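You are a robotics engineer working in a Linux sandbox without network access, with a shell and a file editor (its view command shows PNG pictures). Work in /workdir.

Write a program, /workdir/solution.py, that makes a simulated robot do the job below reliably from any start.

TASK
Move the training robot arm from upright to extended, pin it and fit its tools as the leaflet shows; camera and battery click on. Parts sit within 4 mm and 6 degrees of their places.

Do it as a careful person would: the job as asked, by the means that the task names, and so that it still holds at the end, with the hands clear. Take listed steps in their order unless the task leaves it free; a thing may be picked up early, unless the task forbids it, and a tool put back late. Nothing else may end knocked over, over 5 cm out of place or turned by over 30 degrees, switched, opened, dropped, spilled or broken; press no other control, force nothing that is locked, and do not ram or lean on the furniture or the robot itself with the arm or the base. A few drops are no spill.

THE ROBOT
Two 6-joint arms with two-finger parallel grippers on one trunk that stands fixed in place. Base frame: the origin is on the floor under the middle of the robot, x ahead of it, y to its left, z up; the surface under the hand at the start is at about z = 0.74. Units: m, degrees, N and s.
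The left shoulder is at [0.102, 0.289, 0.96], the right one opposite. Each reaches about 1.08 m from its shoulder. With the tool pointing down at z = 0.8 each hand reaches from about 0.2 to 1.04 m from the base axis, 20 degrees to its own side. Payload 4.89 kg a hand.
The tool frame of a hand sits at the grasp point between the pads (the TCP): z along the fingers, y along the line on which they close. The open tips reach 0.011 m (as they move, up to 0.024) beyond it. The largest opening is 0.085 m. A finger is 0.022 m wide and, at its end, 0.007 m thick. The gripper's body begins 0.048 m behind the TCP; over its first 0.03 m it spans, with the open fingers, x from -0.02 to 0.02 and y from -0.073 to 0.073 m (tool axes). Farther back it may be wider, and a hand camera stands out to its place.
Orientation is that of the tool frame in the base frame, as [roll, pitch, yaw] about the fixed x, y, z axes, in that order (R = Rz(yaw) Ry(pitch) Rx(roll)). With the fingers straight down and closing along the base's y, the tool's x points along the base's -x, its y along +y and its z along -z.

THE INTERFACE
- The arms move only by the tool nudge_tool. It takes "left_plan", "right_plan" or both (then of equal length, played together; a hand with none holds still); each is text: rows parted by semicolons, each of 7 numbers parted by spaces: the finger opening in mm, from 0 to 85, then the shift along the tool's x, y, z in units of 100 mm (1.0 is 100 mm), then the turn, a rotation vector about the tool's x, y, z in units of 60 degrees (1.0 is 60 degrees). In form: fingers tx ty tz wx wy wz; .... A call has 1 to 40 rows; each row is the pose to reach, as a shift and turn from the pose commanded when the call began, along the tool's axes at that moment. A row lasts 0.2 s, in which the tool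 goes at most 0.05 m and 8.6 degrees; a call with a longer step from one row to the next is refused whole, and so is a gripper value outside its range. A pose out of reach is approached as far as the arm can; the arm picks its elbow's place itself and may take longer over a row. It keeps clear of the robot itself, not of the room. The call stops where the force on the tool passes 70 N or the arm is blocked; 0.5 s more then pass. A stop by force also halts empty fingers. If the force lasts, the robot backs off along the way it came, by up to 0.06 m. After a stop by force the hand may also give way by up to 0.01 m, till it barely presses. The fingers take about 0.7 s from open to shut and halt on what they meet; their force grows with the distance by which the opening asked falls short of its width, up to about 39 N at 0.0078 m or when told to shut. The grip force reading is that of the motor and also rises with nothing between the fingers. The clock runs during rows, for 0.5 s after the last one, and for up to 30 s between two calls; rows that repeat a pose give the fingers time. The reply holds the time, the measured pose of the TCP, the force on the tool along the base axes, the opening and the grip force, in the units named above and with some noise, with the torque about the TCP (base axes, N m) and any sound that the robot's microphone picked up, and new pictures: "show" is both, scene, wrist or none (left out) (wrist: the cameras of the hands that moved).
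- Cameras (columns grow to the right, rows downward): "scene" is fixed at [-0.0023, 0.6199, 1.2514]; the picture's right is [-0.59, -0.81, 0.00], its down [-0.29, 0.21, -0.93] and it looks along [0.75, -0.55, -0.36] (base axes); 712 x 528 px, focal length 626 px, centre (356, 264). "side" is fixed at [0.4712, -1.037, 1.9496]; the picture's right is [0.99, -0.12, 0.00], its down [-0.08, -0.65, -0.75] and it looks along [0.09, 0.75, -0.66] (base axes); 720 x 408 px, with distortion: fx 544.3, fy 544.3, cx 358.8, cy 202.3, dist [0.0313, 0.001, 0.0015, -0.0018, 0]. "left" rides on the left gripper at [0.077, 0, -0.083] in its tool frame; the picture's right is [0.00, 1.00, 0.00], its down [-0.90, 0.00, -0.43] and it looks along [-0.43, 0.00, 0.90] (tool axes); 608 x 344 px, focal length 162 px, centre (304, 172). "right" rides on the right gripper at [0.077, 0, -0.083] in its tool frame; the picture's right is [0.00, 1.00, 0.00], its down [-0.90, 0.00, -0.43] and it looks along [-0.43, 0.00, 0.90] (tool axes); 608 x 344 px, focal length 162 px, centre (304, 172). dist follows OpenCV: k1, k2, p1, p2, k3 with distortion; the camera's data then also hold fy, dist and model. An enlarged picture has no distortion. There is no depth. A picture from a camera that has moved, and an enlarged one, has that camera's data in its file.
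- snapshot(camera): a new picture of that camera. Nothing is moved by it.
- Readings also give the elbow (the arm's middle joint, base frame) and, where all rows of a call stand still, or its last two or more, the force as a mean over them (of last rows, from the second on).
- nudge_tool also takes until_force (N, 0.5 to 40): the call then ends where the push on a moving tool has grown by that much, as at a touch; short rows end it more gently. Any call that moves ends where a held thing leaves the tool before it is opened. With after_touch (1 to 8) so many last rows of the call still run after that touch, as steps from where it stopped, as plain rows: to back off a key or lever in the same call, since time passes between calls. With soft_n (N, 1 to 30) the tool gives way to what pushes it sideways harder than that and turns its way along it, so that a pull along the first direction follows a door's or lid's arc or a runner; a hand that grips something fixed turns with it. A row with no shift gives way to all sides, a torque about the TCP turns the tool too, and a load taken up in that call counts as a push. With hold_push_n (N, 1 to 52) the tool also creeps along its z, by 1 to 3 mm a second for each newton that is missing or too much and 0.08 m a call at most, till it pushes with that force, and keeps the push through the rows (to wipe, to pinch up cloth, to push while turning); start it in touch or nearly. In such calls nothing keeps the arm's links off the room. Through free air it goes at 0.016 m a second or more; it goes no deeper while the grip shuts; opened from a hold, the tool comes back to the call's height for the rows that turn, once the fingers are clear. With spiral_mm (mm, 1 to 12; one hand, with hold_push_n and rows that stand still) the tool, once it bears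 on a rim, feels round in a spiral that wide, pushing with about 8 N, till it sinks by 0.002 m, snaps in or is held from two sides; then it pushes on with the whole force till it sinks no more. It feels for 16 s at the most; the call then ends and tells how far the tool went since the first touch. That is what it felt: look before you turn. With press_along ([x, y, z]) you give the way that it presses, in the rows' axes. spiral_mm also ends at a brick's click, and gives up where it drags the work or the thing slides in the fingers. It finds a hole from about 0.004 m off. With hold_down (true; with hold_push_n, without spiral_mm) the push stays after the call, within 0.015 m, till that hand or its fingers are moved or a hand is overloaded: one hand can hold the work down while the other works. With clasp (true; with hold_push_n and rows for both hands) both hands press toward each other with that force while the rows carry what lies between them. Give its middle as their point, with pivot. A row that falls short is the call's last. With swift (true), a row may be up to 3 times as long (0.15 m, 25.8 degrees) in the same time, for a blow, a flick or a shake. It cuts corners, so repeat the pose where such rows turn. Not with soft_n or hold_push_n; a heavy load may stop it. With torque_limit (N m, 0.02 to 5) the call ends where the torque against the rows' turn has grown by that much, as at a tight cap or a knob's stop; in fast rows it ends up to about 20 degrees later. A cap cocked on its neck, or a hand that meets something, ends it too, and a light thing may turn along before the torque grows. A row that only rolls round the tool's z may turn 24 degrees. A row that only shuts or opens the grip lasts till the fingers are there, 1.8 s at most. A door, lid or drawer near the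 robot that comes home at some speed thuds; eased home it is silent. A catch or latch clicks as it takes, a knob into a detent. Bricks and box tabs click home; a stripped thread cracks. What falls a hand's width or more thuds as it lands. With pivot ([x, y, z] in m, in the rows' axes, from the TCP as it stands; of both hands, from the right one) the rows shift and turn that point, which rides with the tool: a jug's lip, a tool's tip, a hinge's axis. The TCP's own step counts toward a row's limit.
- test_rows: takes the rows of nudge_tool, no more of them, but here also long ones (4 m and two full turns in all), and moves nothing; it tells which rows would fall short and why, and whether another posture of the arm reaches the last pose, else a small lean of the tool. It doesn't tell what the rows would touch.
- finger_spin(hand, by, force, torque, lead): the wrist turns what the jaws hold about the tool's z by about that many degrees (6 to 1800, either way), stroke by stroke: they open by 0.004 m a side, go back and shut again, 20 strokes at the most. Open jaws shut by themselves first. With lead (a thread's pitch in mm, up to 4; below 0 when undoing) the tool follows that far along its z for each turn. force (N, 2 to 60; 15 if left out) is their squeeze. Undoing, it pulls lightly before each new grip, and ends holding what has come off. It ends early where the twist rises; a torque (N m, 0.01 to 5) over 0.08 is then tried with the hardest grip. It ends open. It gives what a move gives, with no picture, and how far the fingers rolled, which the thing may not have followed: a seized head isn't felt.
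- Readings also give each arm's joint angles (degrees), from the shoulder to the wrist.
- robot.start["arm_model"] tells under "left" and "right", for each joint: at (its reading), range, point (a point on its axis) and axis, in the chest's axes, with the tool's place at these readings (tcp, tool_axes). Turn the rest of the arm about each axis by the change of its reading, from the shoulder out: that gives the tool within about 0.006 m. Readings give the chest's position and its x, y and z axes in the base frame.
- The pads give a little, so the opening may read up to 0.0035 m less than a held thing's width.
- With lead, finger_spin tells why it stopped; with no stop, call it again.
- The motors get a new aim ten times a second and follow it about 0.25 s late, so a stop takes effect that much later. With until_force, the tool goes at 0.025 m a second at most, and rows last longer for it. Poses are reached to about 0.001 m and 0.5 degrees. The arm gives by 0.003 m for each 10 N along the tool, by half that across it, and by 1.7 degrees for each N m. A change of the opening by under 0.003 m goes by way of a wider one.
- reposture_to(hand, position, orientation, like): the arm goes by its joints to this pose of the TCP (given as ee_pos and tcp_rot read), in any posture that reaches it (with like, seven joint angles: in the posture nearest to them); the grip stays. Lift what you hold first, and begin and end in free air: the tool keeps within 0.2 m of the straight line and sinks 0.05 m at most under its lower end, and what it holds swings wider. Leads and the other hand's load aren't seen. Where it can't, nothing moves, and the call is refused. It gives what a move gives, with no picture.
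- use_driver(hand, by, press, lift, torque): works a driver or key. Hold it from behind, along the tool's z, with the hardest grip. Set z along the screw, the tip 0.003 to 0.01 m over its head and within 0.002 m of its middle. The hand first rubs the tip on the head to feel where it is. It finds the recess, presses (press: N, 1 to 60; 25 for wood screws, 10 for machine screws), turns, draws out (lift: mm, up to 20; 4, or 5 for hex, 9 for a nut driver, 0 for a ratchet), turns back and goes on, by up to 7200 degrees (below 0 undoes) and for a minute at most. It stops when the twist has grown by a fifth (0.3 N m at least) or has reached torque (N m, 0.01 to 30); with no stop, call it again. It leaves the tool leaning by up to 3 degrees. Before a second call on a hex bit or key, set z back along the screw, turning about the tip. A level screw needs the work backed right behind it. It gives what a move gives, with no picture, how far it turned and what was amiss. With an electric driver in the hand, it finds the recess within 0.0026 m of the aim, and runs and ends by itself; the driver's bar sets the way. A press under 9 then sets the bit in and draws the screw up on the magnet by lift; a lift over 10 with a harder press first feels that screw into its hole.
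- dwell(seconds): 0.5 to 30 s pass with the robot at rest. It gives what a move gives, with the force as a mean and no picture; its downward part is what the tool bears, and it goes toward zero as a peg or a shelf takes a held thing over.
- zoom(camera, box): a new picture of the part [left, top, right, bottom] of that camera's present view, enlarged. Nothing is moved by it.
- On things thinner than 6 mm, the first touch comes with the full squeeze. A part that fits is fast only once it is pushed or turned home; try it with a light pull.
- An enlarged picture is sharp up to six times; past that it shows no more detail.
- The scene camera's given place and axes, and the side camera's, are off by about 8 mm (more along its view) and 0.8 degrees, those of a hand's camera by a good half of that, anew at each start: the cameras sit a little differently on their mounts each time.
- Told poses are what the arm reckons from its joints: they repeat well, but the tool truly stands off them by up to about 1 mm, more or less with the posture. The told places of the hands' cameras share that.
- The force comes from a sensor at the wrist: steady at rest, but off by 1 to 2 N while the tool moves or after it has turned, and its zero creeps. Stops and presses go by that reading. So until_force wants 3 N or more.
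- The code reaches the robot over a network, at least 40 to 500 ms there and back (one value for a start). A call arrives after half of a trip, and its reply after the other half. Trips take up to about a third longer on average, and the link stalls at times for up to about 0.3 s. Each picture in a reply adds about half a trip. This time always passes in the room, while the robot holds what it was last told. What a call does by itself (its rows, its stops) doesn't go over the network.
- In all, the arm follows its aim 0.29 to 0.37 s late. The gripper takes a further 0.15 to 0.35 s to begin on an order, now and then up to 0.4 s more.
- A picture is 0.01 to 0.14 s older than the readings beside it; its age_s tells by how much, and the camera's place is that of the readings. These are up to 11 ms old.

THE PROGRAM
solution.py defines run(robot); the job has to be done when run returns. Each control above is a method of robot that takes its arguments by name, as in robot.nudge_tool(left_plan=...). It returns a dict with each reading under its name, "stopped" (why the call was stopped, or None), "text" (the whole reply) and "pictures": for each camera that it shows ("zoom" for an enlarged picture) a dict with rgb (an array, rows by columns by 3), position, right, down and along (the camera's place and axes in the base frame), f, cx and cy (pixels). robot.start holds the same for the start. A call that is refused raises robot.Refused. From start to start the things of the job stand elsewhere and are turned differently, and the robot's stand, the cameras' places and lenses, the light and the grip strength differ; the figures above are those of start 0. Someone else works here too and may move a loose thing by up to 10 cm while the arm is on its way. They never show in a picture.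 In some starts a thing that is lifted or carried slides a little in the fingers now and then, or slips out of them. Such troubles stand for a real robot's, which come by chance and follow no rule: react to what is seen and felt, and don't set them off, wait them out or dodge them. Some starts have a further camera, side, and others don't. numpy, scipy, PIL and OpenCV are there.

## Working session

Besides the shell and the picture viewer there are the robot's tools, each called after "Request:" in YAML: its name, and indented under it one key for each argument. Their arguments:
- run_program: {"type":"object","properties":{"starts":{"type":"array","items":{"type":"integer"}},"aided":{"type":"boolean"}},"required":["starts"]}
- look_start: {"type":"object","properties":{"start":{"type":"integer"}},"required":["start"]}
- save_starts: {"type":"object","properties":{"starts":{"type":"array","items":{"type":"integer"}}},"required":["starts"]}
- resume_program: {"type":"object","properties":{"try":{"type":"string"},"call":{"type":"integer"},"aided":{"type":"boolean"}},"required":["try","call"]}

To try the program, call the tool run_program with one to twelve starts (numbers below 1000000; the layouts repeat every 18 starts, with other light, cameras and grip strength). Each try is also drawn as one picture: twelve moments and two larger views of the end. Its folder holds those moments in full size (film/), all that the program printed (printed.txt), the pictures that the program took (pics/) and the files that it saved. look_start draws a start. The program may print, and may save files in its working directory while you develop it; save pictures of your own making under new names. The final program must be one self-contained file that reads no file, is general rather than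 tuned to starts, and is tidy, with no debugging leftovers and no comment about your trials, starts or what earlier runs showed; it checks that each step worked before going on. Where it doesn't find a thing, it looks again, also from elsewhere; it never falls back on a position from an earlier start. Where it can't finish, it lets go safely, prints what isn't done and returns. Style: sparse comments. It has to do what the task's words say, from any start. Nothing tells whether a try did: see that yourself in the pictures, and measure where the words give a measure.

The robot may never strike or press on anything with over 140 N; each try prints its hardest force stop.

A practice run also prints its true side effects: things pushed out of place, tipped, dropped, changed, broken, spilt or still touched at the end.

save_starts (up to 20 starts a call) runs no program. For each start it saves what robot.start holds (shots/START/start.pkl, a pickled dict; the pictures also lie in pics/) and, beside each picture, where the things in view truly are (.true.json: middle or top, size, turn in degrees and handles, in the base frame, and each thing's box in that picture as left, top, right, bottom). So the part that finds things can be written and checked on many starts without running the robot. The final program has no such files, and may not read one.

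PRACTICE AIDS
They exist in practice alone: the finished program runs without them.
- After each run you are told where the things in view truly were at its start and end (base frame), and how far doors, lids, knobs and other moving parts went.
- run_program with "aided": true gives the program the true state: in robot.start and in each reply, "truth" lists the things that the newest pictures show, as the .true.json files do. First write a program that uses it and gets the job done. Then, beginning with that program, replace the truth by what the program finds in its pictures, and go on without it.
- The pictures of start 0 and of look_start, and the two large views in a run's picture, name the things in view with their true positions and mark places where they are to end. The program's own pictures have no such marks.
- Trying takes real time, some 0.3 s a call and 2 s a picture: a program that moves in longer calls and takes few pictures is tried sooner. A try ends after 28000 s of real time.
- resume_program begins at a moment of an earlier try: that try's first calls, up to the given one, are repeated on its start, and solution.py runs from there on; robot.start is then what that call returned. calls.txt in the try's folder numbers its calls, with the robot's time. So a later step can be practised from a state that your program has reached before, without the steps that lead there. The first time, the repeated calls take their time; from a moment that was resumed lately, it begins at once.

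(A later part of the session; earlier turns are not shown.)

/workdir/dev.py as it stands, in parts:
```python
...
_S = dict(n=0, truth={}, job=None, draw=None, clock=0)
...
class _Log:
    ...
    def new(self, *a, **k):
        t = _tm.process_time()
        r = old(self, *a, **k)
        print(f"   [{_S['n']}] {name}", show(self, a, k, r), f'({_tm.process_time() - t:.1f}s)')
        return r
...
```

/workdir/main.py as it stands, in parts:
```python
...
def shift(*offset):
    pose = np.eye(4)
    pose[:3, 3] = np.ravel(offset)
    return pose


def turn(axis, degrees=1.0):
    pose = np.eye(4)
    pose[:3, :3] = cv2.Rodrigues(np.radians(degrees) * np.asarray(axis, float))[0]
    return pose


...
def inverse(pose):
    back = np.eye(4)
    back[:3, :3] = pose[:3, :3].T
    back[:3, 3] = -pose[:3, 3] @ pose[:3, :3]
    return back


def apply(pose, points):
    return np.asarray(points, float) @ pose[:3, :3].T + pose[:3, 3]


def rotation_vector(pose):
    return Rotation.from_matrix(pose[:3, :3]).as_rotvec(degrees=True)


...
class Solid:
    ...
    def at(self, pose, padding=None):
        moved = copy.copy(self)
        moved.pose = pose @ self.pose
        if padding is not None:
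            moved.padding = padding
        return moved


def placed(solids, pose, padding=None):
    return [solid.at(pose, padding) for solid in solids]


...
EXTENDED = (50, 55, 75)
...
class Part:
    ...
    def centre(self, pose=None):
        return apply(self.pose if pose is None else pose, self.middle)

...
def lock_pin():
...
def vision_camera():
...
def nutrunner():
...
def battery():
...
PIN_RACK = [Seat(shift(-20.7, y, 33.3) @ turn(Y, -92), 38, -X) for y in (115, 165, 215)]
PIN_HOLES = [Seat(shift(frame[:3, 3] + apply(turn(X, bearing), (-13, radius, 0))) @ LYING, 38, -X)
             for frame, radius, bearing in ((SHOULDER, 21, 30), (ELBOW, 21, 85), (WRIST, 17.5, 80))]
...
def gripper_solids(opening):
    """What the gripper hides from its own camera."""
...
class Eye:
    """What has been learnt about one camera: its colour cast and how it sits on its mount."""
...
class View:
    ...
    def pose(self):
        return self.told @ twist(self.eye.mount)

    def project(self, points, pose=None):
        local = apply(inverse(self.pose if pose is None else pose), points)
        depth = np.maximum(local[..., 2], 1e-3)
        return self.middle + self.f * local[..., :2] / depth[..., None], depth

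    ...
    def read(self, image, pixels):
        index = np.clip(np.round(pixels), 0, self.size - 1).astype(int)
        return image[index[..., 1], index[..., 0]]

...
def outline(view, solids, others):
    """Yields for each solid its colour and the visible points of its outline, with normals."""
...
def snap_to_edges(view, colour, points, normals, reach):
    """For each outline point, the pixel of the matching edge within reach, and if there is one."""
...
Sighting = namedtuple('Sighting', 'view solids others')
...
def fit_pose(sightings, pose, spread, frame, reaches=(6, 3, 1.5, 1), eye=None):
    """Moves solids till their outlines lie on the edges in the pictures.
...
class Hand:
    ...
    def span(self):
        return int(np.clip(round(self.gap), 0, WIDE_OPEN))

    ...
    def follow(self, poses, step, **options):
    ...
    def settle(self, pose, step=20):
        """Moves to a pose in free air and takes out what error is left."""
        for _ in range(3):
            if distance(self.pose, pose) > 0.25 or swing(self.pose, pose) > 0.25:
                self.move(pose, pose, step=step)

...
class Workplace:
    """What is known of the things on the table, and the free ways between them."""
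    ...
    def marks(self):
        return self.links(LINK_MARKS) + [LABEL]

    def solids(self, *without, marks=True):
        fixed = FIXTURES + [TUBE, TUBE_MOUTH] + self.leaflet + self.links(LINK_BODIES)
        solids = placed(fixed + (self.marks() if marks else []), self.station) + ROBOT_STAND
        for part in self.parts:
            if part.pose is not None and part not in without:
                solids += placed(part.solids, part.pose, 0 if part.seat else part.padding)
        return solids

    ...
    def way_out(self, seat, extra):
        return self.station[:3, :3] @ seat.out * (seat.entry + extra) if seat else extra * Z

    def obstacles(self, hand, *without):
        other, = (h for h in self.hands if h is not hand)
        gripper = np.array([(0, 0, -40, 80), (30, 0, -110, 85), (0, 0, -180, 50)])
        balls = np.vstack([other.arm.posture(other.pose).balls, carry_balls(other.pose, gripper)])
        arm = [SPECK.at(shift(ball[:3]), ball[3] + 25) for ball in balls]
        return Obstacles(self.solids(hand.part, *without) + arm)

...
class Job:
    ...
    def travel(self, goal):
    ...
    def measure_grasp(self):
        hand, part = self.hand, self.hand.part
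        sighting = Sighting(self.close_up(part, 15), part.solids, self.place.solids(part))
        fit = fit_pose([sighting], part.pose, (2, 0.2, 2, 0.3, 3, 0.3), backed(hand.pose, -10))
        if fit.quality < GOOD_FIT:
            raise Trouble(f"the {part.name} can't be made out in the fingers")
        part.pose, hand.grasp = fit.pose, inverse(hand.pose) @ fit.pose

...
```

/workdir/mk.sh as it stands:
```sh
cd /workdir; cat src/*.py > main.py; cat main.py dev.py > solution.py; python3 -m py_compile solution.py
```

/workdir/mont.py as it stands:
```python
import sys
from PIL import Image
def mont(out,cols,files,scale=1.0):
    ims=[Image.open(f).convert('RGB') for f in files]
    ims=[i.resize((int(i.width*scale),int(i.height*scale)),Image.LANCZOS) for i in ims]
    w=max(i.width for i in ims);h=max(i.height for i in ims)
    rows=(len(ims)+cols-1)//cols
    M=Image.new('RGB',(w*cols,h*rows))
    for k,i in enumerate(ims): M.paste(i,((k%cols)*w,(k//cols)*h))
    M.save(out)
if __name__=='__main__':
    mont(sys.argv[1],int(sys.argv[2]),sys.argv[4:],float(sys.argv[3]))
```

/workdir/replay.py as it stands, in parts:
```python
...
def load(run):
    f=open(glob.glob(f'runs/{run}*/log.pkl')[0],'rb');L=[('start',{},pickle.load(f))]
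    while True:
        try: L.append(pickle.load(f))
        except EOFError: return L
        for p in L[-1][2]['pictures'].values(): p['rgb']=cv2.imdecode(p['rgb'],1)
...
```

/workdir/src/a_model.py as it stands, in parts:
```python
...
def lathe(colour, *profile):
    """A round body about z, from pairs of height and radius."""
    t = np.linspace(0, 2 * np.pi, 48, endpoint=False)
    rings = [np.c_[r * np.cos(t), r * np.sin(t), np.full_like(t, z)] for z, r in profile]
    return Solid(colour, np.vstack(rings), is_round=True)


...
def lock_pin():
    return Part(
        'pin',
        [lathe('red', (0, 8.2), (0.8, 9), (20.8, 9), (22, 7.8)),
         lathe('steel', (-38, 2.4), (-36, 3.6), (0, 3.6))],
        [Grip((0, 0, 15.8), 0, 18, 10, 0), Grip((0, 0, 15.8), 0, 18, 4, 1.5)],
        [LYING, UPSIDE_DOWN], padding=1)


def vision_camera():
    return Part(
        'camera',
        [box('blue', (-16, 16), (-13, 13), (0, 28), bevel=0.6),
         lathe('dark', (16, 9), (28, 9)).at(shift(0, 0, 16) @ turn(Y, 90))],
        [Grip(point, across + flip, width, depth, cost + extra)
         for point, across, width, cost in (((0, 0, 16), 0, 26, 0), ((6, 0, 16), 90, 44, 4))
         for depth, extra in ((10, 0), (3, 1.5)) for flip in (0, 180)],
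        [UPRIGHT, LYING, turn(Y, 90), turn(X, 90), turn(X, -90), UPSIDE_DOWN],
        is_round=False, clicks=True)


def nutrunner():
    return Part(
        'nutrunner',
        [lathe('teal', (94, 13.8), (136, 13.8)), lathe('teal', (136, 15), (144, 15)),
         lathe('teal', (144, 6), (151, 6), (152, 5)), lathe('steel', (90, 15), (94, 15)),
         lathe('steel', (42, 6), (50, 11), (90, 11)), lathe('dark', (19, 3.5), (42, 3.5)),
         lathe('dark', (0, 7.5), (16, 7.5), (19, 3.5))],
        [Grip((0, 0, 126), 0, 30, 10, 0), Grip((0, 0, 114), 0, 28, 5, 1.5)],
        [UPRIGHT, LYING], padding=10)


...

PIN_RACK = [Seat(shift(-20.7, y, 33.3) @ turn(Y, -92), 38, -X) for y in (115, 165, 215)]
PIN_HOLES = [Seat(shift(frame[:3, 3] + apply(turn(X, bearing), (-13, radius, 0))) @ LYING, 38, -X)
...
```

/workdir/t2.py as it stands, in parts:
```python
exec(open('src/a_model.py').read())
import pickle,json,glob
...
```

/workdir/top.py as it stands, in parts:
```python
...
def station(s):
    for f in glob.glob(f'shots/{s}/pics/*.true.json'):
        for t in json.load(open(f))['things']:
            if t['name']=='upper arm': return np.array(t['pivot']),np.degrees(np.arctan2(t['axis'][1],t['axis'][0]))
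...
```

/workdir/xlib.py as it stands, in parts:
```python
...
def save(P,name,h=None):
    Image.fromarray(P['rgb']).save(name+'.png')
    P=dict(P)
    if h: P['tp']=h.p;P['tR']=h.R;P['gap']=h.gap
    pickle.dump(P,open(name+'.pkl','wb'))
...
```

```bash
cd /workdir && head -32 runs/009_start0/printed.txt | cut -c1-250; python3 replay.py 009 1 70 > /dev/null; ls pics | grep f_; python3 mont.py pics/a.png 2 0.7 pics/f_46_0.png pics/f_49_0.png pics/f_62_0.png pics/f_44_1.png
```

```text
== [0] t=0 find the training arm
   [6] fit measure_station q=0.89 d=[-1.7  8.1  1.5][ 0.  -0.  -0.1] station [710.3 200.1 741.5] [0.05, -0.01, -0.07] mount [-0.66, -3.42, 5.22, 0.21, 0.06, 0.17]
   [6] fit measure_station q=0.92 d=[0.  0.1 1.2][ 0. -0. -0.] station [710.4 200.1 742.7] [0.05, -0.01, -0.08] mount [-0.67, -2.52, 4.61, 0.19, 0.06, 0.18]
   [9] survey left camera [429.9 461.5  13.5] err [563.9 530.1   2.7] yaw -150.0/169.0 tilt 0.0/0 | nutrunner [-107.3 -304.9   76.3] err [0.6 0.3 2.7] yaw 0.0/-94.0 tilt 0.0/0 | battery [ -65.5 -244.3   15.7] err [27.5 -8.1  3.2] yaw 0.0/-22.0 tilt 0
== [9] t=19.7 turn the shoulder to its stop
   [12] feel {'step': 5} hit=False short [-0.  -0.4 -0.4] F [0.3 0.2 0.3] gap 0.0 (0.0s)
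   [13] feel {'force': 12, 'step': 5} hit=False short [ 0.4 -0.2  1. ] F [-0.1  1.1  0.2] gap 0.0 (0.0s)
   [14] feel {'force': 8} hit=True short [-0.  13.9 12.3] F [1.2 2.8 2.6] gap 0.0 (0.0s)
   [18] fit read_joint q=0.98 d=[ 0.1  0.1 -0. ][0.5 0.1 0. ] 
   [18] read_joint [49.9  0.   0. ] true [50.0, 0.3, -0.0] (0.1s)
== [18] t=50.5 turn the elbow to its stop
   [21] feel {'step': 5} hit=False short [-0.   0.1  0.2] F [ 0.3 -0.3 -0.3] gap 0.0 (0.0s)
   [22] feel {'force': 12, 'step': 5} hit=False short [-0.1  0.4 -0. ] F [-0.1 -0.3  0.9] gap 0.0 (0.0s)
   [23] feel {'force': 8} hit=True short [ 1.  -1.8 14.4] F [ 0.3 -0.2  1.4] gap 0.0 (0.0s)
   [27] fit read_joint q=0.96 d=[ 0.3  0.  -0.2][-2.  0.  0.] 
   [27] read_joint [50.  54.9  0. ] true [50.0, 55.0, 0.0] (0.0s)
== [27] t=79.8 turn the wrist to its stop
   [30] feel {'step': 5} hit=False short [ 0.1 -0.  -0.1] F [0.  0.1 0.2] gap 0.0 (0.0s)
   [31] feel {'force': 12, 'step': 5} hit=False short [-0.5 -0.2  0.3] F [ 0.6 -0.3  1.3] gap 0.0 (0.0s)
   [32] feel {'force': 8} hit=True short [ 0.1 -0.1 15.9] F [0.3 0.2 1.5] gap 0.0 (0.0s)
   [36] fit read_joint q=0.99 d=[ 0.1 -0.4 -0.2][-1.7  0.   0. ] 
   [36] read_joint [50.  55.  74.5] true [50.0, 55.0, 75.0] (0.0s)
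== [36] t=105.4 check the extended arm
   [44] fit measure_station q=0.95 d=[ 0.7 -0.3 -2.4][-0.1 -0.  -0.1] station [711.1 199.9 740.3] [-0.02, -0.02, -0.19] mount [-0.07, -4.64, 5.93, 0.2, -0.12, 0.24]
   [44] fit measure_station q=0.97 d=[-0.2 -0.   0. ][-0.  0.  0.] station [710.8 199.9 740.3] [-0.02, 0.01, -0.15] mount [-0.3, -4.84, 5.91, 0.15, -0.06, 0.2]
== [44] t=121.9 pin the shoulder
   [46] fit inspect q=0.96 d=[ 0.8 -0.1  0.8][ 0.2  0.6 -0.3] pin at [-13.6 114.9  34.3] err [ 0.6 -0.2  0.6] yaw -169.8/-90.0 tilt 91.3/92
   [46] take left pin width 18 cost 6.4 open 30 coords [ -9.8 622.4 788.7   0.2  -1.3   0. ] (0.2s)
   [49] fit pick q=0.88 d=[0.4 0.1 0.3][0.2 0.7 1.1] pin at [-13.8 115.   34.7] err [ 0.3 -0.1  1. ] yaw 126.2/-90.0 tilt 90.6/92
   [54] feel {'step': 5} hit=False short [-0.2 -0.3  0.4] F [-0.4 -0.4  0.2] gap 29.6 (0.0s)
   [59] feel {'force': 15, 'step': 5} hit=False short [ 0.3 -0.1  0.2] F [ 0.3  0.2 -0.8] gap 18.0 (0.0s)
   [62] fit measure_grasp q=0.93 d=[ 1.   0.  -0.8][-0.   0.6 -0.2] pin at [-64.2  18.5  96. ] err [-1.3 -0.5  2.3] yaw -11.4/-90.0 tilt 89.5/91
f_18_0.png
f_27_0.png
f_36_0.png
f_44_0.png
f_44_1.png
f_44_2.png
f_44_3.png
f_46_0.png
f_49_0.png
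f_62_0.png
f_68_0.png
f_6_0.png
f_6_1.png
```

View /workdir/pics/a.png

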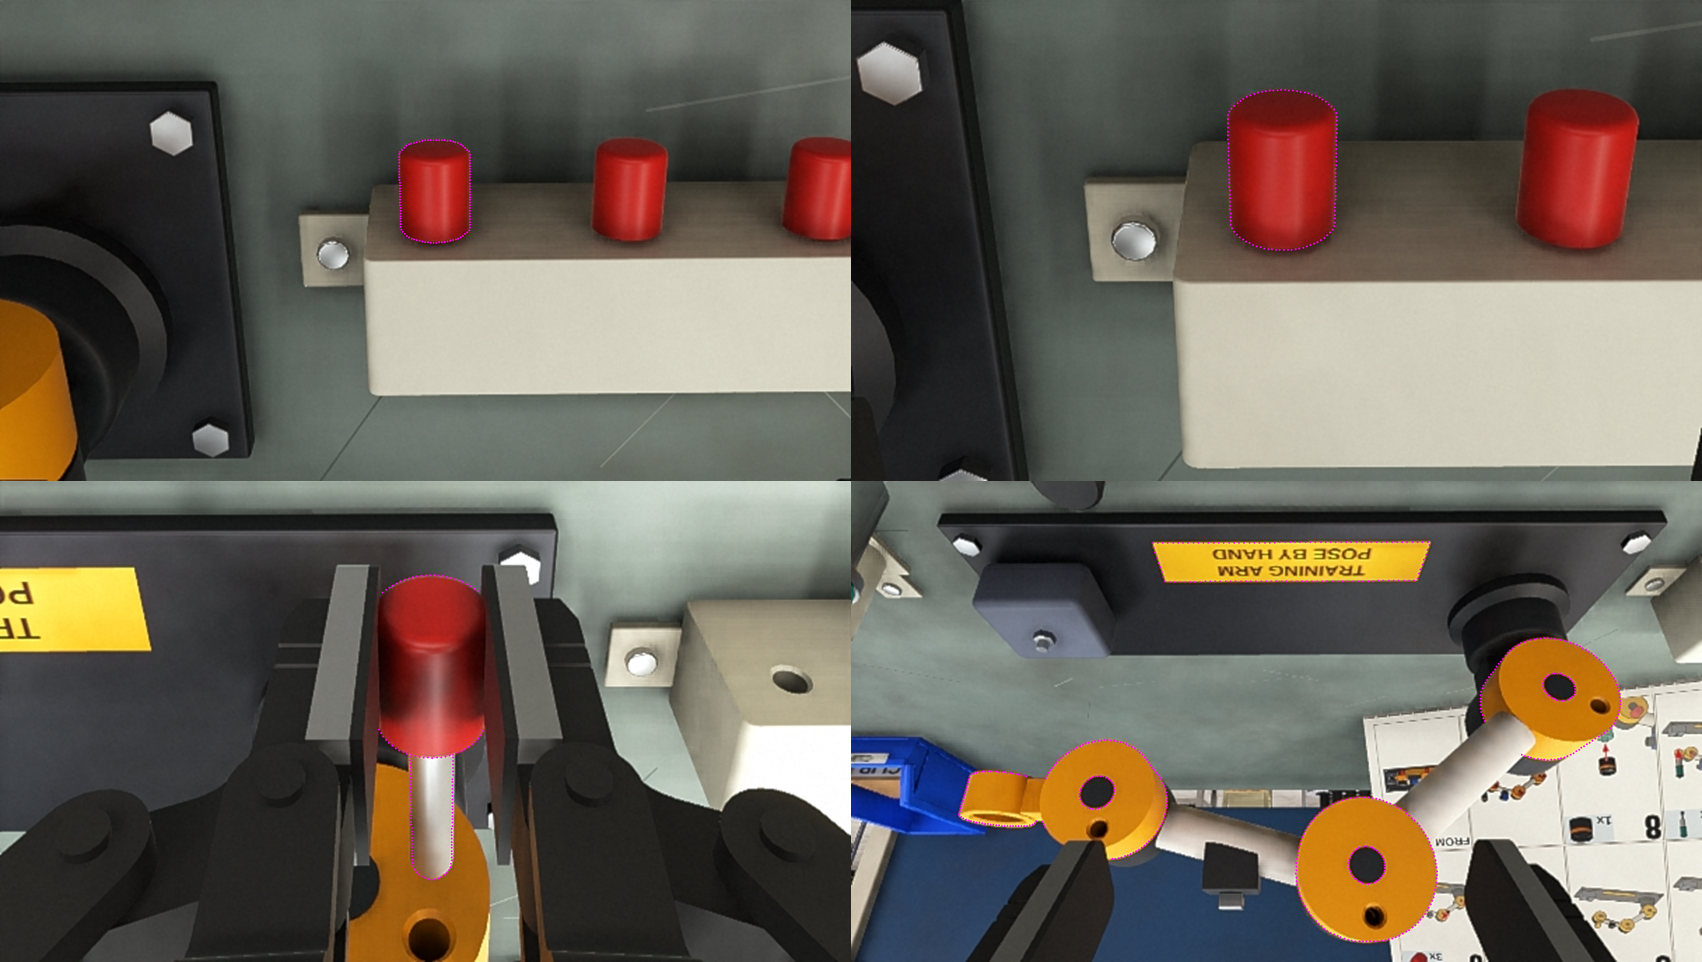

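```bash
cd /workdir && cat > t4.py <<'E'
exec(open('main.py').read())
import pickle,glob
np.set_printoptions(precision=2,suppress=True,linewidth=200)
eye=Eye();eye.mount=np.array([-.8,-5.1,5.6,.07,.08,.09])
def V(f):
    P=pickle.load(open(f,'rb'));T=shift(P['tp']*1000);T[:3,:3]=P['tR']
    v=View(P,eye,placed(gripper_solids(int(min(85,round(P['gap']*1000)))),T));v.tool=T;v.name=f.split('/')[-1];return v
def resid(views,solids,pose,others):
    for i,s in enumerate(solids):
        zs=np.unique(s.points[:,2].round(2));G={}
        for v in views:
            for c,pts,n in outline(v,[s.at(pose)],others+placed(solids[:i]+solids[i+1:],pose)):
                e,ok=snap_to_edges(v,c,pts,n,1);px,d=v.project(pts);r=np.sum((e-px)*n,1)*d/v.f
                z=apply(inverse(pose@s.pose),pts)[:,2]
                for zz,rr in zip(z[ok],r[ok]):
                    k=zs[np.abs(zs-zz).argmin()];G.setdefault(f'{k+s.pose[2,3]:.1f}' if abs(k-zz)<.05 else 'side',[]).append(rr)
        print('   ',i,s.colour,{k:f'{np.median(x):+.2f}±{np.std(x):.2f}({len(x)})' for k,x in sorted(G.items()) if len(x)>5})
W=Workplace([],shift(710,200,740));W.angles=list(EXTENDED)
vs=[V(f) for f in sorted(glob.glob('runs/006_start0/v*[SEWGA].pkl'))]
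f=fit_pose([Sighting(v,W.marks(),W.solids(marks=False)) for v in vs],W.station,(3,3,3,.1,.1,2),W.station,(2,1,1),eye)
print(f.quality,f.pose[:3,3],rotation_vector(f.pose),eye.mount);W.station=f.pose
resid([v for v in vs if 'A' not in v.name],W.marks(),f.pose,W.solids(marks=False))
def part(p,pose,pat,spread=(3,3,3,2,2,5)):
    vs=[V(f) for q in pat for f in sorted(glob.glob(q))]
    f=fit_pose([Sighting(v,p.solids,W.solids()) for v in vs],W.station@pose,spread,shift(p.centre(W.station@pose)))
    d=inverse(W.station)@f.pose;print(p.name,len(vs),f.quality,d[:3,3],d[:3,2]*57.3);resid(vs,p.solids,f.pose,W.solids())
if __name__=='__main__':
    for s in PIN_RACK: part(lock_pin(),s.pose,['runs/006_start0/v*P.pkl'])
    part(vision_camera(),shift(-127.5,-70.2,0)@turn(Z,168.6),['runs/006_start0/v*C.pkl','runs/008_start0/c0.pkl'])
    part(battery(),shift(-93,-235.6,0),['runs/006_start0/v*B.pkl','runs/008_start0/b0.pkl'])
    part(nutrunner(),shift(-108,-304.8,0),['runs/006_start0/v*[NT].pkl','runs/008_start0/n0.pkl'])
    for i,s in enumerate(PIN_HOLES):
        part(lock_pin(),s.pose,[f'runs/007_start0/p{i}d.pkl'],(.3,.3,.3,1,1,1))
        part(lock_pin(),shift(-43,[0,0,2][i],[0,1,-2][i]+.5)@s.pose@turn(Y,-2),[f'runs/007_start0/p{i}b.pkl'],(.1,.3,.1,.1,.1,.3))
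E
python3 t4.py; python3 - <<'E'
import json
for t in json.load(open('/workdir/shots/0/pics/000_scene.true.json'))['things']: print(t)
E
```

```text
0.9054697922622451 [710.33 199.74 739.74] [-0.01  0.02 -0.01] [-0.82 -5.25  6.12  0.17  0.04  0.11]
    0 orange {'72.0': '-0.01±0.13(504)', '98.0': '+0.08±0.26(88)', 'side': '+0.02±0.15(237)'}
    1 dark {'84.6': '-0.01±0.12(418)', '85.4': '-0.09±0.09(403)', 'side': '-0.09±0.16(24)'}
    2 orange {'162.0': '-0.01±0.11(365)', '188.0': '+0.15±0.40(107)', 'side': '+0.01±0.17(208)'}
    3 dark {'174.6': '-0.03±0.09(263)', '175.4': '-0.04±0.09(213)', 'side': '-0.02±0.12(16)'}
    4 orange {'128.3': '+0.02±0.12(471)', '154.3': '+0.05±0.29(160)', 'side': '+0.02±0.15(252)'}
    5 dark {'140.9': '-0.05±0.09(363)', '141.7': '-0.09±0.10(340)', 'side': '-0.09±0.15(28)'}
    6 orange {'131.8': '-0.02±0.14(661)', '150.8': '+0.01±0.09(327)', 'side': '+0.00±0.13(174)'}
    7 orange {'10.2': '+0.00±0.12(275)', '10.5': '+0.09±0.15(458)'}
pin 4 0.9678899082568807 [-20.73 115.02  33.43] [-57.28  -0.22  -1.5 ]
    0 red {'0.0': '+0.13±0.15(44)', '0.8': '+0.04±0.13(36)', '20.8': '-0.04±0.15(27)', '22.0': '+0.03±0.12(87)', 'side': '-0.05±0.16(234)'}
    1 steel {}
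pin 4 0.970917225950783 [-20.77 164.93  33.49] [-57.29   0.12  -1.13]
    0 red {'0.0': '+0.09±0.26(34)', '0.8': '+0.06±0.14(45)', '20.8': '-0.03±0.16(30)', '22.0': '+0.03±0.15(89)', 'side': '-0.00±0.15(237)'}
    1 steel {}
pin 4 0.9545454545454546 [-20.51 215.05  33.41] [-57.27  -0.25  -1.92]
    0 red {'0.0': '+0.12±0.19(39)', '0.8': '+0.10±0.18(39)', '20.8': '-0.07±0.16(25)', '22.0': '+0.03±0.11(91)', 'side': '-0.05±0.17(233)'}
    1 steel {}
camera 4 0.8712029161603888 [-127.36  -69.99    0.07] [ 0.17  0.16 57.3 ]
    0 blue {'0.6': '-0.24±0.22(97)', '27.4': '-0.16±0.10(84)', '28.0': '-0.02±0.05(69)', 'side': '-0.18±0.19(89)'}
    1 dark {'10.0': '-0.01±0.11(151)', '22.0': '-0.09±0.11(160)', 'side': '-0.12±0.19(108)'}
battery 6 0.9163907284768212 [ -92.75 -235.58   -0.11] [ 0.25 -0.25 57.3 ]
    0 dark {'0.0': '-0.01±0.05(53)', '0.8': '+0.05±0.17(170)', 'side': '-0.06±0.17(84)'}
    1 orange {'18.0': '-0.01±0.10(291)', 'side': '-0.05±0.12(20)'}
    2 dark {'23.0': '-0.05±0.11(277)', '29.0': '+0.00±0.10(118)', '31.0': '+0.04±0.06(44)', 'side': '-0.06±0.12(55)'}
nutrunner 5 0.8954983922829582 [-108.27 -304.57    0.04] [ 0.01 -0.05 57.3 ]
    0 teal {'94.0': '-0.08±0.28(155)', 'side': '+0.03±0.24(177)'}
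    1 teal {'136.0': '-0.11±0.26(49)', '144.0': '+0.06±0.15(181)', 'side': '-0.11±0.18(51)'}
    2 teal {'151.0': '-0.11±0.14(12)', '152.0': '-0.10±0.10(41)', 'side': '-0.14±0.19(17)'}
    3 steel {'90.0': '-0.11±0.32(106)', '94.0': '+0.08±0.35(43)', 'side': '-0.06±0.26(25)'}
    4 steel {'42.0': '+0.08±0.11(8)', '50.0': '-0.06±0.18(93)', 'side': '-0.08±0.27(89)'}
    5 dark {'side': '+0.41±0.13(17)'}
    6 dark {'0.0': '+0.03±0.23(84)', '16.0': '+0.29±0.17(19)', 'side': '+0.30±0.19(43)'}
pin 1 0.9416666666666667 [-13.12  18.4   95.6 ] [-57.3   -0.2   -0.63]
    0 red {'0.8': '+0.03±0.17(39)', '20.8': '+0.02±0.11(48)', 'side': '+0.03±0.18(31)'}
    1 steel {}
pin 1 0.7583333333333333 [-55.88  19.32  96.26] [-57.27   0.24  -1.84]
    0 red {'0.8': '+0.08±0.08(31)', '20.8': '-0.08±0.11(28)'}
    1 steel {'-36.0': '-0.61±0.27(22)', 'side': '+0.28±0.09(36)'}
pin 1 0.575 [ -12.48 -102.75  197.43] [-57.18   3.2    1.85]
    0 red {'0.8': '+0.38±0.54(24)', '20.8': '+0.02±0.14(51)', 'side': '+0.04±0.42(28)'}
    1 steel {}
pin 1 0.8717948717948718 [ -55.94 -105.51  197.37] [-57.27   0.05  -1.86]
    0 red {'0.8': '-0.08±0.04(32)', '20.8': '-0.16±0.05(28)'}
    1 steel {'-36.0': '-0.44±0.23(22)', 'side': '+0.25±0.05(36)'}
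pin 1 0.975 [ -13.25 -229.7   158.33] [-57.28  -0.07  -1.58]
    0 red {'0.8': '+0.02±0.04(39)', '20.8': '+0.04±0.18(48)', 'side': '+0.04±0.08(32)'}
    1 steel {}
pin 1 0.773109243697479 [ -55.92 -227.34  157.07] [-57.27   0.13  -1.94]
    0 red {'0.8': '-0.15±0.05(32)', '20.8': '-0.27±0.05(28)'}
    1 steel {'-36.0': '-0.32±0.61(18)', 'side': '+0.22±0.07(36)'}
{'name': 'lock pin', 'centre': [0.697, 0.415, 0.774], 'size': [0.018, 0.018, 0.06], 'yaw': -90.0, 'tilt': 92, 'foot_top_z': [0.764, 0.784], 'box': [155, 400, 175, 421]}
{'name': 'lock pin', 'centre': [0.697, 0.365, 0.774], 'size': [0.018, 0.018, 0.06], 'yaw': -90.0, 'tilt': 92, 'foot_top_z': [0.764, 0.784], 'box': [193, 387, 212, 408]}
{'name': 'lock pin', 'centre': [0.697, 0.315, 0.774], 'size': [0.018, 0.018, 0.06], 'yaw': -90.0, 'tilt': 92, 'foot_top_z': [0.764, 0.784], 'box': [228, 376, 247, 395]}
{'name': 'model nutrunner', 'centre': [0.602, -0.105, 0.816], 'size': [0.03, 0.03, 0.152], 'yaw': -94.0, 'tilt': 0, 'foot_top_z': [0.74, 0.892], 'box': [487, 255, 510, 344]}
{'name': 'round battery', 'centre': [0.617, -0.036, 0.755], 'size': [0.03, 0.03, 0.031], 'yaw': -22.0, 'tilt': 0, 'foot_top_z': [0.74, 0.771], 'box': [446, 329, 466, 355]}
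{'name': 'vision camera', 'centre': [0.577, 0.131, 0.754], 'size': [0.044, 0.026, 0.028], 'yaw': 169.0, 'tilt': 0, 'foot_top_z': [0.74, 0.768], 'box': [375, 370, 404, 401]}
{'name': 'wrist ring', 'centre': [0.71, 0.208, 1.095], 'moves': 'turns', 'axis': [1.0, 0.0, 0.0], 'pivot': [0.71, 0.2, 1.095], 'now': -0.0, 'shut_open': [0.0, 75.0], 'box': [257, 111, 315, 156]}
{'name': 'forearm', 'centre': [0.738, 0.201, 1.024], 'moves': 'turns', 'axis': [1.0, 0.0, 0.0], 'pivot': [0.71, 0.2, 0.965], 'now': -0.0, 'shut_open': [0.0, 55.0], 'box': [260, 108, 297, 244]}
{'name': 'upper arm', 'centre': [0.71, 0.2, 0.895], 'moves': 'turns', 'axis': [1.0, 0.0, 0.0], 'pivot': [0.71, 0.2, 0.825], 'now': -0.0, 'shut_open': [0.0, 50.0], 'box': [271, 204, 320, 343]}
```

```bash
cd /workdir && python3 - <<'E'
from PIL import Image
a=[Image.open(f'runs/007_start0/p{i}c.png') for i in range(3)]+[Image.open('runs/007_start0/p1b.png')]
M=Image.new('RGB',(1400,800))
for k,i in enumerate(a):
    w,h=i.size
    c=i.crop((w//2-175,h//2-100,w//2+175,h//2+100)) if k<3 else i.crop((w//2-175,h-200,w//2+175,h))
    M.paste(c.resize((700,400),Image.LANCZOS),((k%2)*700,(k//2)*400))
M.save('pics/a.png')
E
```

```text
(no output)
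```

View /workdir/pics/a.png

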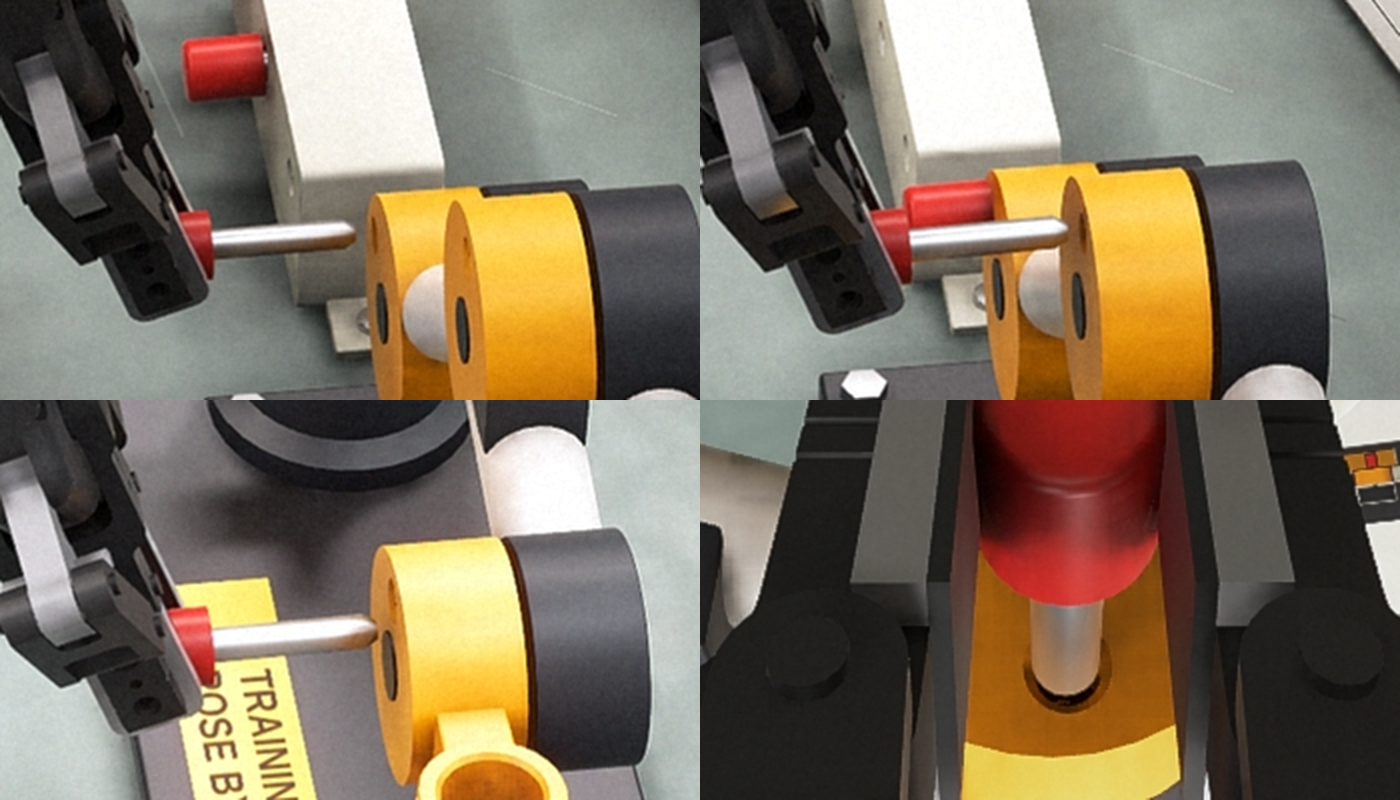

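```bash
cd /workdir && python3 - <<'E'
p='src/a_model.py';s=open(p).read()
s=s.replace("lathe('steel', (-38, 2.4), (-36, 3.6), (0, 3.6))","lathe('steel', (-38, 1.6), (-34, 3.85), (0, 3.85))")
s=s.replace("(0, 8.2), (0.8, 9), (20.8, 9), (22, 7.8)","(0, 8.3), (0.8, 9), (20.6, 9), (22, 7.8)")
s=s.replace("bevel=0.6","bevel=0.9")
s=s.replace("lathe('dark', (19, 3.5), (42, 3.5))","lathe('dark', (19, 4), (42, 4))").replace("(0, 7.5), (16, 7.5), (19, 3.5)","(0, 7.4), (0.7, 7.9), (16, 7.9), (19, 4)")
s=s.replace("shift(-20.7, y, 33.3) @ turn(Y, -92)","shift(-20.7, y, 33.4) @ turn(Y, -91.7)")
open(p,'w').write(s)
E
sh mk.sh; python3 t4.py | tail -42
cat > resume.py <<'E'


class _Resume:
    """replays a logged try up to call N, then goes live"""
    def __init__(s, robot, path, n):
        s.robot, s.n, s.f, s.Refused = robot, n, open(path, 'rb'), robot.Refused
        s.start = _pk.load(s.f)

    def __getattr__(s, name):
        def call(**kw):
            if _S['n'] >= s.n: return getattr(s.robot, name)(**kw)
            n, k, r = _pk.load(s.f)
            assert n == name, ('diverged', _S['n'])
            for p in r['pictures'].values(): p['rgb'] = cv2.imdecode(p['rgb'], 1)
            return r
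        return call


_run2 = run


def run(robot):
    _run2(_Resume(robot, '/workdir/runs/%s/log.pkl' % RESUME[0], RESUME[1]))
E
cat > e6.py <<'E'
RESUME=('009_start0',44)
def insert(self, seat):
    hand, place, part = self.hand, self.place, self.hand.part
    out = place.station[:3, :3] @ seat.out
    leave = place.leave(hand, place.obstacles(hand), part, seat, inverse(hand.grasp), hand.span())
    seated = leave.pose @ hand.grasp
    self.travel(shift(place.way_out(seat, 20)) @ leave.pose)
    g=hand.grasp
    tip=apply(seated,(0,0,-38))
    for off,rot in (((0,0,0),0),((0,0,2.5),0),((0,0,-2.5),0),((0,2,0),0),((0,0,0),4),((0,0,0),-4)):
      for opt in (dict(until_force=14),dict(until_force=14,soft_n=2)):
        self.measure_grasp();hand.grasp=g
        home0 = seated @ inverse(hand.grasp)
        home = shift(off)@shift(tip)@turn(Y,rot)@shift(-tip)@home0
        hand.settle(shift(place.way_out(seat, 5)) @ home, step=5)
        hit=hand.follow([shift(-8 * out) @ home],3,**opt)
        print('TEST',off,rot,opt,hit,(hand.pose-home0)[:3,3],rotation_vector(hand.pose@inverse(home0)),hand.force)
        hand.follow([shift(place.way_out(seat, 20)) @ home0], step=5)
    raise ZeroDivisionError
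Job.insert=insert
E
cat main.py dev.py resume.py e6.py > solution.py
```

```text
pin 4 0.9701834862385321 [-20.74 115.03  33.45] [-57.27  -0.27  -1.76]
    0 red {'0.0': '+0.12±0.13(55)', '0.8': '+0.04±0.14(28)', '20.6': '+0.03±0.15(21)', '22.0': '+0.01±0.12(95)', 'side': '-0.04±0.16(231)'}
    1 steel {}
pin 4 0.9776286353467561 [-20.78 164.93  33.52] [-57.28   0.11  -1.37]
    0 red {'0.0': '+0.06±0.18(50)', '0.8': '+0.04±0.13(32)', '20.6': '-0.07±0.17(24)', '22.0': '+0.07±0.15(92)', 'side': '+0.01±0.16(240)'}
    1 steel {}
pin 4 0.9613636363636363 [-20.52 215.05  33.44] [-57.26  -0.23  -2.06]
    0 red {'0.0': '+0.12±0.16(49)', '0.8': '+0.08±0.17(30)', '20.6': '+0.01±0.14(21)', '22.0': '+0.01±0.12(93)', 'side': '-0.05±0.17(235)'}
    1 steel {}
camera 4 0.8833535844471446 [-127.25  -70.02    0.2 ] [-0.14  0.21 57.3 ]
    0 blue {'0.9': '-0.01±0.27(101)', '27.1': '-0.09±0.07(85)', '28.0': '+0.06±0.07(68)', 'side': '-0.05±0.20(86)'}
    1 dark {'10.0': '-0.01±0.12(150)', '22.0': '-0.04±0.11(160)', 'side': '-0.08±0.20(108)'}
battery 6 0.9163907284768212 [ -92.75 -235.58   -0.11] [ 0.25 -0.25 57.3 ]
    0 dark {'0.0': '-0.01±0.05(53)', '0.8': '+0.05±0.17(170)', 'side': '-0.06±0.17(84)'}
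    1 orange {'18.0': '-0.01±0.10(291)', 'side': '-0.05±0.12(20)'}
    2 dark {'23.0': '-0.05±0.11(277)', '29.0': '+0.00±0.10(118)', '31.0': '+0.04±0.06(44)', 'side': '-0.06±0.12(55)'}
nutrunner 5 0.9052969502407705 [-108.09 -304.57    0.05] [-0.08 -0.04 57.3 ]
    0 teal {'94.0': '-0.08±0.29(155)', 'side': '+0.03±0.23(177)'}
    1 teal {'136.0': '-0.09±0.26(49)', '144.0': '+0.07±0.17(183)', 'side': '-0.12±0.17(51)'}
    2 teal {'151.0': '-0.13±0.14(11)', '152.0': '-0.08±0.14(42)', 'side': '-0.11±0.18(16)'}
    3 steel {'90.0': '-0.10±0.31(109)', '94.0': '+0.09±0.36(45)', 'side': '-0.07±0.25(25)'}
    4 steel {'42.0': '+0.19±0.14(8)', '50.0': '-0.02±0.19(94)', 'side': '-0.08±0.28(86)'}
    5 dark {'side': '-0.19±0.20(17)'}
    6 dark {'0.0': '-0.30±0.07(6)', '0.7': '-0.09±0.12(80)', '16.0': '-0.10±0.20(20)', 'side': '-0.06±0.22(43)'}
pin 1 0.95 [-13.18  18.39  95.63] [-57.29  -0.22  -1.04]
    0 red {'0.8': '+0.05±0.10(38)', '20.6': '+0.04±0.11(48)', 'side': '+0.04±0.03(29)'}
    1 steel {}
pin 1 0.9576271186440678 [-55.92  19.32  96.19] [-57.27   0.22  -1.82]
    0 red {'0.8': '+0.16±0.08(31)', '20.6': '-0.02±0.13(28)'}
    1 steel {'-34.0': '-0.16±0.08(24)', 'side': '+0.05±0.09(32)'}
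pin 1 0.5666666666666667 [ -12.51 -102.8   197.33] [-57.17   3.36   1.85]
    0 red {'0.8': '+0.20±0.54(20)', '20.6': '+0.02±0.14(51)', 'side': '+0.08±0.40(28)'}
    1 steel {}
pin 1 0.9913793103448276 [ -55.96 -105.53  197.35] [-57.27   0.05  -1.88]
    0 red {'0.8': '-0.05±0.04(32)', '20.6': '-0.10±0.05(27)'}
    1 steel {'-34.0': '-0.08±0.05(24)', 'side': '+0.01±0.03(32)'}
pin 1 0.9833333333333333 [ -13.3  -229.7   158.36] [-57.27  -0.06  -1.93]
    0 red {'0.8': '+0.03±0.05(39)', '20.6': '+0.05±0.18(48)', 'side': '+0.05±0.08(32)'}
    1 steel {}
pin 1 0.8376068376068376 [ -55.94 -227.34  156.98] [-57.27   0.1   -1.83]
    0 red {'0.8': '-0.08±0.05(31)', '20.6': '-0.21±0.06(28)'}
    1 steel {'-34.0': '-0.42±0.16(24)', 'side': '-0.02±0.03(32)'}
```

Request:
resume_program:
  try: "009_start0"
  call: 44
  aided: true

```text
start 0: the program ran to its end; ended at 314 s after 96 calls; force stops 0; side effects: ta pin is still touched; picture: runs/010_start0/film.png
truly, at the start (base frame, m): lock pin middle [0.697, 0.415, 0.774], turned -90.0 degrees; lock pin middle [0.697, 0.365, 0.774], turned -90.0 degrees; lock pin middle [0.697, 0.315, 0.774], turned -90.0 degrees; model nutrunner middle [0.602, -0.105, 0.816], turned -94.0 degrees; round battery middle [0.617, -0.036, 0.755], turned -22.0 degrees; vision camera middle [0.577, 0.131, 0.754], turned 169.0 degrees; wrist ring middle [0.71, 0.208, 1.095], turned to -0.0 degrees (shut 0.0, open 75.0); forearm middle [0.738, 0.201, 1.024], turned to -0.0 degrees (shut 0.0, open 55.0); upper arm middle [0.71, 0.2, 0.895], turned to -0.0 degrees (shut 0.0, open 50.0)
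truly, at the end (base frame, m): lock pin middle [0.697, 0.415, 0.774], turned -90.0 degrees; lock pin middle [0.697, 0.365, 0.774], turned -90.0 degrees; lock pin middle [0.646, 0.218, 0.834], turned -90.0 degrees; model nutrunner middle [0.602, -0.105, 0.816], turned -94.0 degrees; round battery middle [0.617, -0.036, 0.755], turned -22.0 degrees; vision camera middle [0.577, 0.131, 0.754], turned 169.0 degrees; upper arm middle [0.71, 0.146, 0.87], turned to 50.0 degrees (shut 0.0, open 50.0); forearm middle [0.738, 0.035, 0.901], turned to 55.0 degrees (shut 0.0, open 55.0); wrist ring middle [0.71, -0.041, 0.881], turned to 75.0 degrees (shut 0.0, open 75.0); leaflet middle [0.944, 0.361, 0.873], turned -75.0 degrees
truly, parts that move: wrist ring turns from 0 (shut) to 75 (open) degrees: -0 at the start, -0 to 75 on the way, 75 at the end; forearm turns from 0 (shut) to 55 (open) degrees: -0 at the start, -0 to 55 on the way, 55 at the end; upper arm turns from 0 (shut) to 50 (open) degrees: -0 at the start, -0 to 50 on the way, 50 at the end
0.1] [-0.2  0.3  0. ]
   [88] fit measure_grasp q=0.98 d=[ 1.2  0.2 -1.5][-0.  -0.2 -0. ] pin at [-63.7  18.6  97. ] err [-0.8  0.6  2.4] yaw -174.1/-90.0 tilt 90.3/91
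TEST (0, 0, -2.5) 0 {'until_force': 14} True [-0.6  0.1 -0.7] [-0.3 -0.2 -0.3] [-1.2  0.8  5.1]
   [95] fit measure_grasp q=0.98 d=[ 1.   0.2 -1.7][-0.  -0.8 -0.1] pin at [-63.8  18.7  95.9] err [-0.9 -0.2  2.2] yaw 151.3/-90.0 tilt 90.6/91
TEST (0, 0, -2.5) 0 {'until_force': 14, 'soft_n': 2} True [-0.3 -0.5 -0.5] [0.1 0.7 0.3] [-0.8  0.3  0.1]
   [102] fit measure_grasp q=0.98 d=[ 1.   0.1 -1.5][-0.  -1.6 -0. ] pin at [-63.5  18.7  97.2] err [-0.6 -0.2  1.5] yaw 172.9/-90.0 tilt 91.4/92
TEST (0, 2, 0) 0 {'until_force': 14} True [-0.2  0.2 -0.6] [-0.4  0.8 -0.1] [-0.4  0.1 -0.2]
   [109] fit measure_grasp q=0.98 d=[ 1.   0.2 -1.5][-0.  -1.3 -0. ] pin at [-63.4  18.3  97.3] err [-0.5  0.4  1.7] yaw 163.8/-90.0 tilt 91.3/92
TEST (0, 2, 0) 0 {'until_force': 14, 'soft_n': 2} True [-0.   0.2 -0.1] [-0.1  1.2 -0. ] [-0.2  0.1 -0.1]
   [116] fit measure_grasp q=0.98 d=[ 1.1  0.4 -1.6][-0.1 -1.3 -0.1] pin at [-64.2  18.5  97. ] err [-0.3  0.6  2.3] yaw 170.0/-90.0 tilt 91.3/92
TEST (0, 0, 0) 4 {'until_force': 14} True [-10.7   0.2   1.8] [-0.1  4.1 -0. ] [ 2.4  0.1 -6.3]
   [123] fit measure_grasp q=0.96 d=[ 1.  -0.  -1.8][ 0.  -0.3 -0. ] pin at [-65.2  18.2  99. ] err [-0.3  0.3  2.3] yaw 152.9/-90.0 tilt 90.4/91
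TEST (0, 0, 0) 4 {'until_force': 14, 'soft_n': 2} True [-14.4  -0.1   2. ] [0.1 4.2 0.1] [ 3.3 -0.3 -2. ]
   [128] fit measure_grasp q=0.99 d=[ 1.4  0.2 -1.6][-0.  -1.2 -0. ] pin at [-66.2  18.2  98. ] err [-0.3  0.3  1.4] yaw 175.6/-90.0 tilt 90.8/91
TEST (0, 0, 0) -4 {'until_force': 14} True [-22.4   0.   -3.5] [ 0.2 -3.9 -0. ] [ 3.  -0.2 -1. ]
   [135] fit measure_grasp q=0.98 d=[ 1.1  0.4 -1.5][-0.1 -0.1 -0.1] pin at [-64.9  18.6  97.1] err [-1.   0.7  1.4] yaw 19.1/-90.0 tilt 89.9/90
TEST (0, 0, 0) -4 {'until_force': 14, 'soft_n': 2} True [-18.5   0.1  -2.5] [ 0.2 -3.3 -0.1] [ 3.2 -0.7  1.1]
Traceback (most recent call last):
  File "solution.py", line 1458, in run
    _run(_Log(robot, open('log.pkl', 'wb')))
    ~~~~^^^^^^^^^^^^^^^^^^^^^^^^^^^^^^^^^^^^
  File "solution.py", line 1340, in run
    step()
    ~~~~^^
  File "solution.py", line 1444, in f
    step()
    ~~~~^^
  File "solution.py", line 1326, in fit
    return self.insert(seat)
           ~~~~~~~~~~~^^^^^^
  File "solution.py", line 1503, in insert
    raise ZeroDivisionError
ZeroDivisionError
calls 140 clock 314.1 cpu 7
```

```bash
cd /workdir && sed -n 22,48p runs/010_start0/printed.txt | cut -c1-200; cat runs/010_start0/calls.txt | head -5; python3 replay.py 010 62 62 >/dev/null; ls pics/f_*
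```

```text
   [36] read_joint [50.  55.  74.5] true [50.0, 55.0, 75.0] (0.0s)
== [36] t=105.4 check the extended arm
   [44] fit measure_station q=0.95 d=[ 0.7 -0.3 -2.4][-0.1 -0.  -0.1] station [711.1 199.9 740.3] [-0.02, -0.02, -0.19] mount [-0.07, -4.64, 5.93, 0.2, -0.12, 0.24]
   [44] fit measure_station q=0.97 d=[-0.2 -0.   0. ][-0.  0.  0.] station [710.8 199.9 740.3] [-0.02, 0.01, -0.15] mount [-0.3, -4.84, 5.91, 0.15, -0.06, 0.2]
== [44] t=121.9 pin the shoulder
   [46] fit inspect q=0.97 d=[ 0.4 -0.   0.8][ 0.1  0.2 -0. ] pin at [-13.5 115.   34. ] err [ 0.6 -0.1  0.3] yaw -179.1/-90.0 tilt 91.5/92
   [46] take left pin width 18 cost 6.4 open 30 coords [ -9.7 622.3 788.2   0.   -1.5  -0. ] (0.2s)
   [49] fit pick q=0.84 d=[0.6 0.1 0.1][ 0.2  0.5 -0.5] pin at [-13.6 115.1  34.6] err [ 0.5 -0.   0.9] yaw -154.2/-90.0 tilt 91.0/92
   [53] feel {'step': 5} hit=False short [0.1 0.6 0.1] F [-0.1  0.   0.2] gap 29.6 (0.0s)
   [58] feel {'force': 15, 'step': 5} hit=False short [ 0.3  0.1 -0.1] F [0.1 0.2 0.2] gap 18.0 (0.0s)
   [61] fit measure_grasp q=0.99 d=[ 1.1  0.1 -1.4][-0.   0.3  0.3] pin at [-64.   18.2  96.7] err [-1.1  0.3  2. ] yaw 38.9/-91.0 tilt 89.8/90
TEST (0, 0, 0) 0 {'until_force': 14} True [-0.5  0.4 -0.1] [-0.2 -0.  -0. ] [ 0.1 -0.1 -0.7]
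   [68] fit measure_grasp q=0.97 d=[ 1.   0.3 -1.7][-0.1 -0.1 -0.1] pin at [-63.7  18.1  97.2] err [-0.8  0.1  2.5] yaw 135.9/-90.0 tilt 90.2/91
TEST (0, 0, 0) 0 {'until_force': 14, 'soft_n': 2} True [-0.4 -0.4  0.3] [0.3 0.6 0.1] [0.1 0.  0. ]
   [75] fit measure_grasp q=0.98 d=[ 1.   0.1 -1.6][-0.  -0.1 -0.1] pin at [-63.   18.5  97. ] err [-0.1  0.5  2.3] yaw -165.5/-90.0 tilt 90.1/90
TEST (0, 0, 2.5) 0 {'until_force': 14} True [-0.2 -0.3  0.7] [0.  0.6 0.1] [-2.3  0.2 -2.1]
   [81] fit measure_grasp q=0.98 d=[ 0.8  0.1 -1.5][-0.  -0.  -0.1] pin at [-63.5  18.3  96.9] err [-0.6  0.3  2.2] yaw -52.6/-90.0 tilt 89.9/90
TEST (0, 0, 2.5) 0 {'until_force': 14, 'soft_n': 2} True [-0.1 -0.1  0.5] [0.1 1.  0.1] [-0.2  0.3  0. ]
   [88] fit measure_grasp q=0.98 d=[ 1.2  0.2 -1.5][-0.  -0.2 -0. ] pin at [-63.7  18.6  97. ] err [-0.8  0.6  2.4] yaw -174.1/-90.0 tilt 90.3/91
TEST (0, 0, -2.5) 0 {'until_force': 14} True [-0.6  0.1 -0.7] [-0.3 -0.2 -0.3] [-1.2  0.8  5.1]
   [95] fit measure_grasp q=0.98 d=[ 1.   0.2 -1.7][-0.  -0.8 -0.1] pin at [-63.8  18.7  95.9] err [-0.9 -0.2  2.2] yaw 151.3/-90.0 tilt 90.6/91
TEST (0, 0, -2.5) 0 {'until_force': 14, 'soft_n': 2} True [-0.3 -0.5 -0.5] [0.1 0.7 0.3] [-0.8  0.3  0.1]
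   [102] fit measure_grasp q=0.98 d=[ 1.   0.1 -1.5][-0.  -1.6 -0. ] pin at [-63.5  18.7  97.2] err [-0.6 -0.2  1.5] yaw 172.9/-90.0 tilt 91.4/92
TEST (0, 2, 0) 0 {'until_force': 14} True [-0.2  0.2 -0.6] [-0.4  0.8 -0.1] [-0.4  0.1 -0.2]
   [109] fit measure_grasp q=0.98 d=[ 1.   0.2 -1.5][-0.  -1.3 -0. ] pin at [-63.4  18.3  97.3] err [-0.5  0.4  1.7] yaw 163.8/-90.0 tilt 91.3/92
TEST (0, 2, 0) 0 {'until_force': 14, 'soft_n': 2} True [-0.   0.2 -0.1] [-0.1  1.2 -0. ] [-0.2  0.1 -0.1]
   [116] fit measure_grasp q=0.98 d=[ 1.1  0.4 -1.6][-0.1 -1.3 -0.1] pin at [-64.2  18.5  97. ] err [-0.3  0.6  2.3] yaw 170.0/-90.0 tilt 91.3/92
1 9.8 s nudge_tool
2 11.2 s nudge_tool
3 15.2 s nudge_tool
4 15.4 s zoom
5 19.7 s nudge_toolls: cannot access 'pics/f_*': No such file or directory
```

View /workdir/pics/f_62_0.png

```text
The path /workdir/pics/f_62_0.png does not exist. Please provide a valid path.
```

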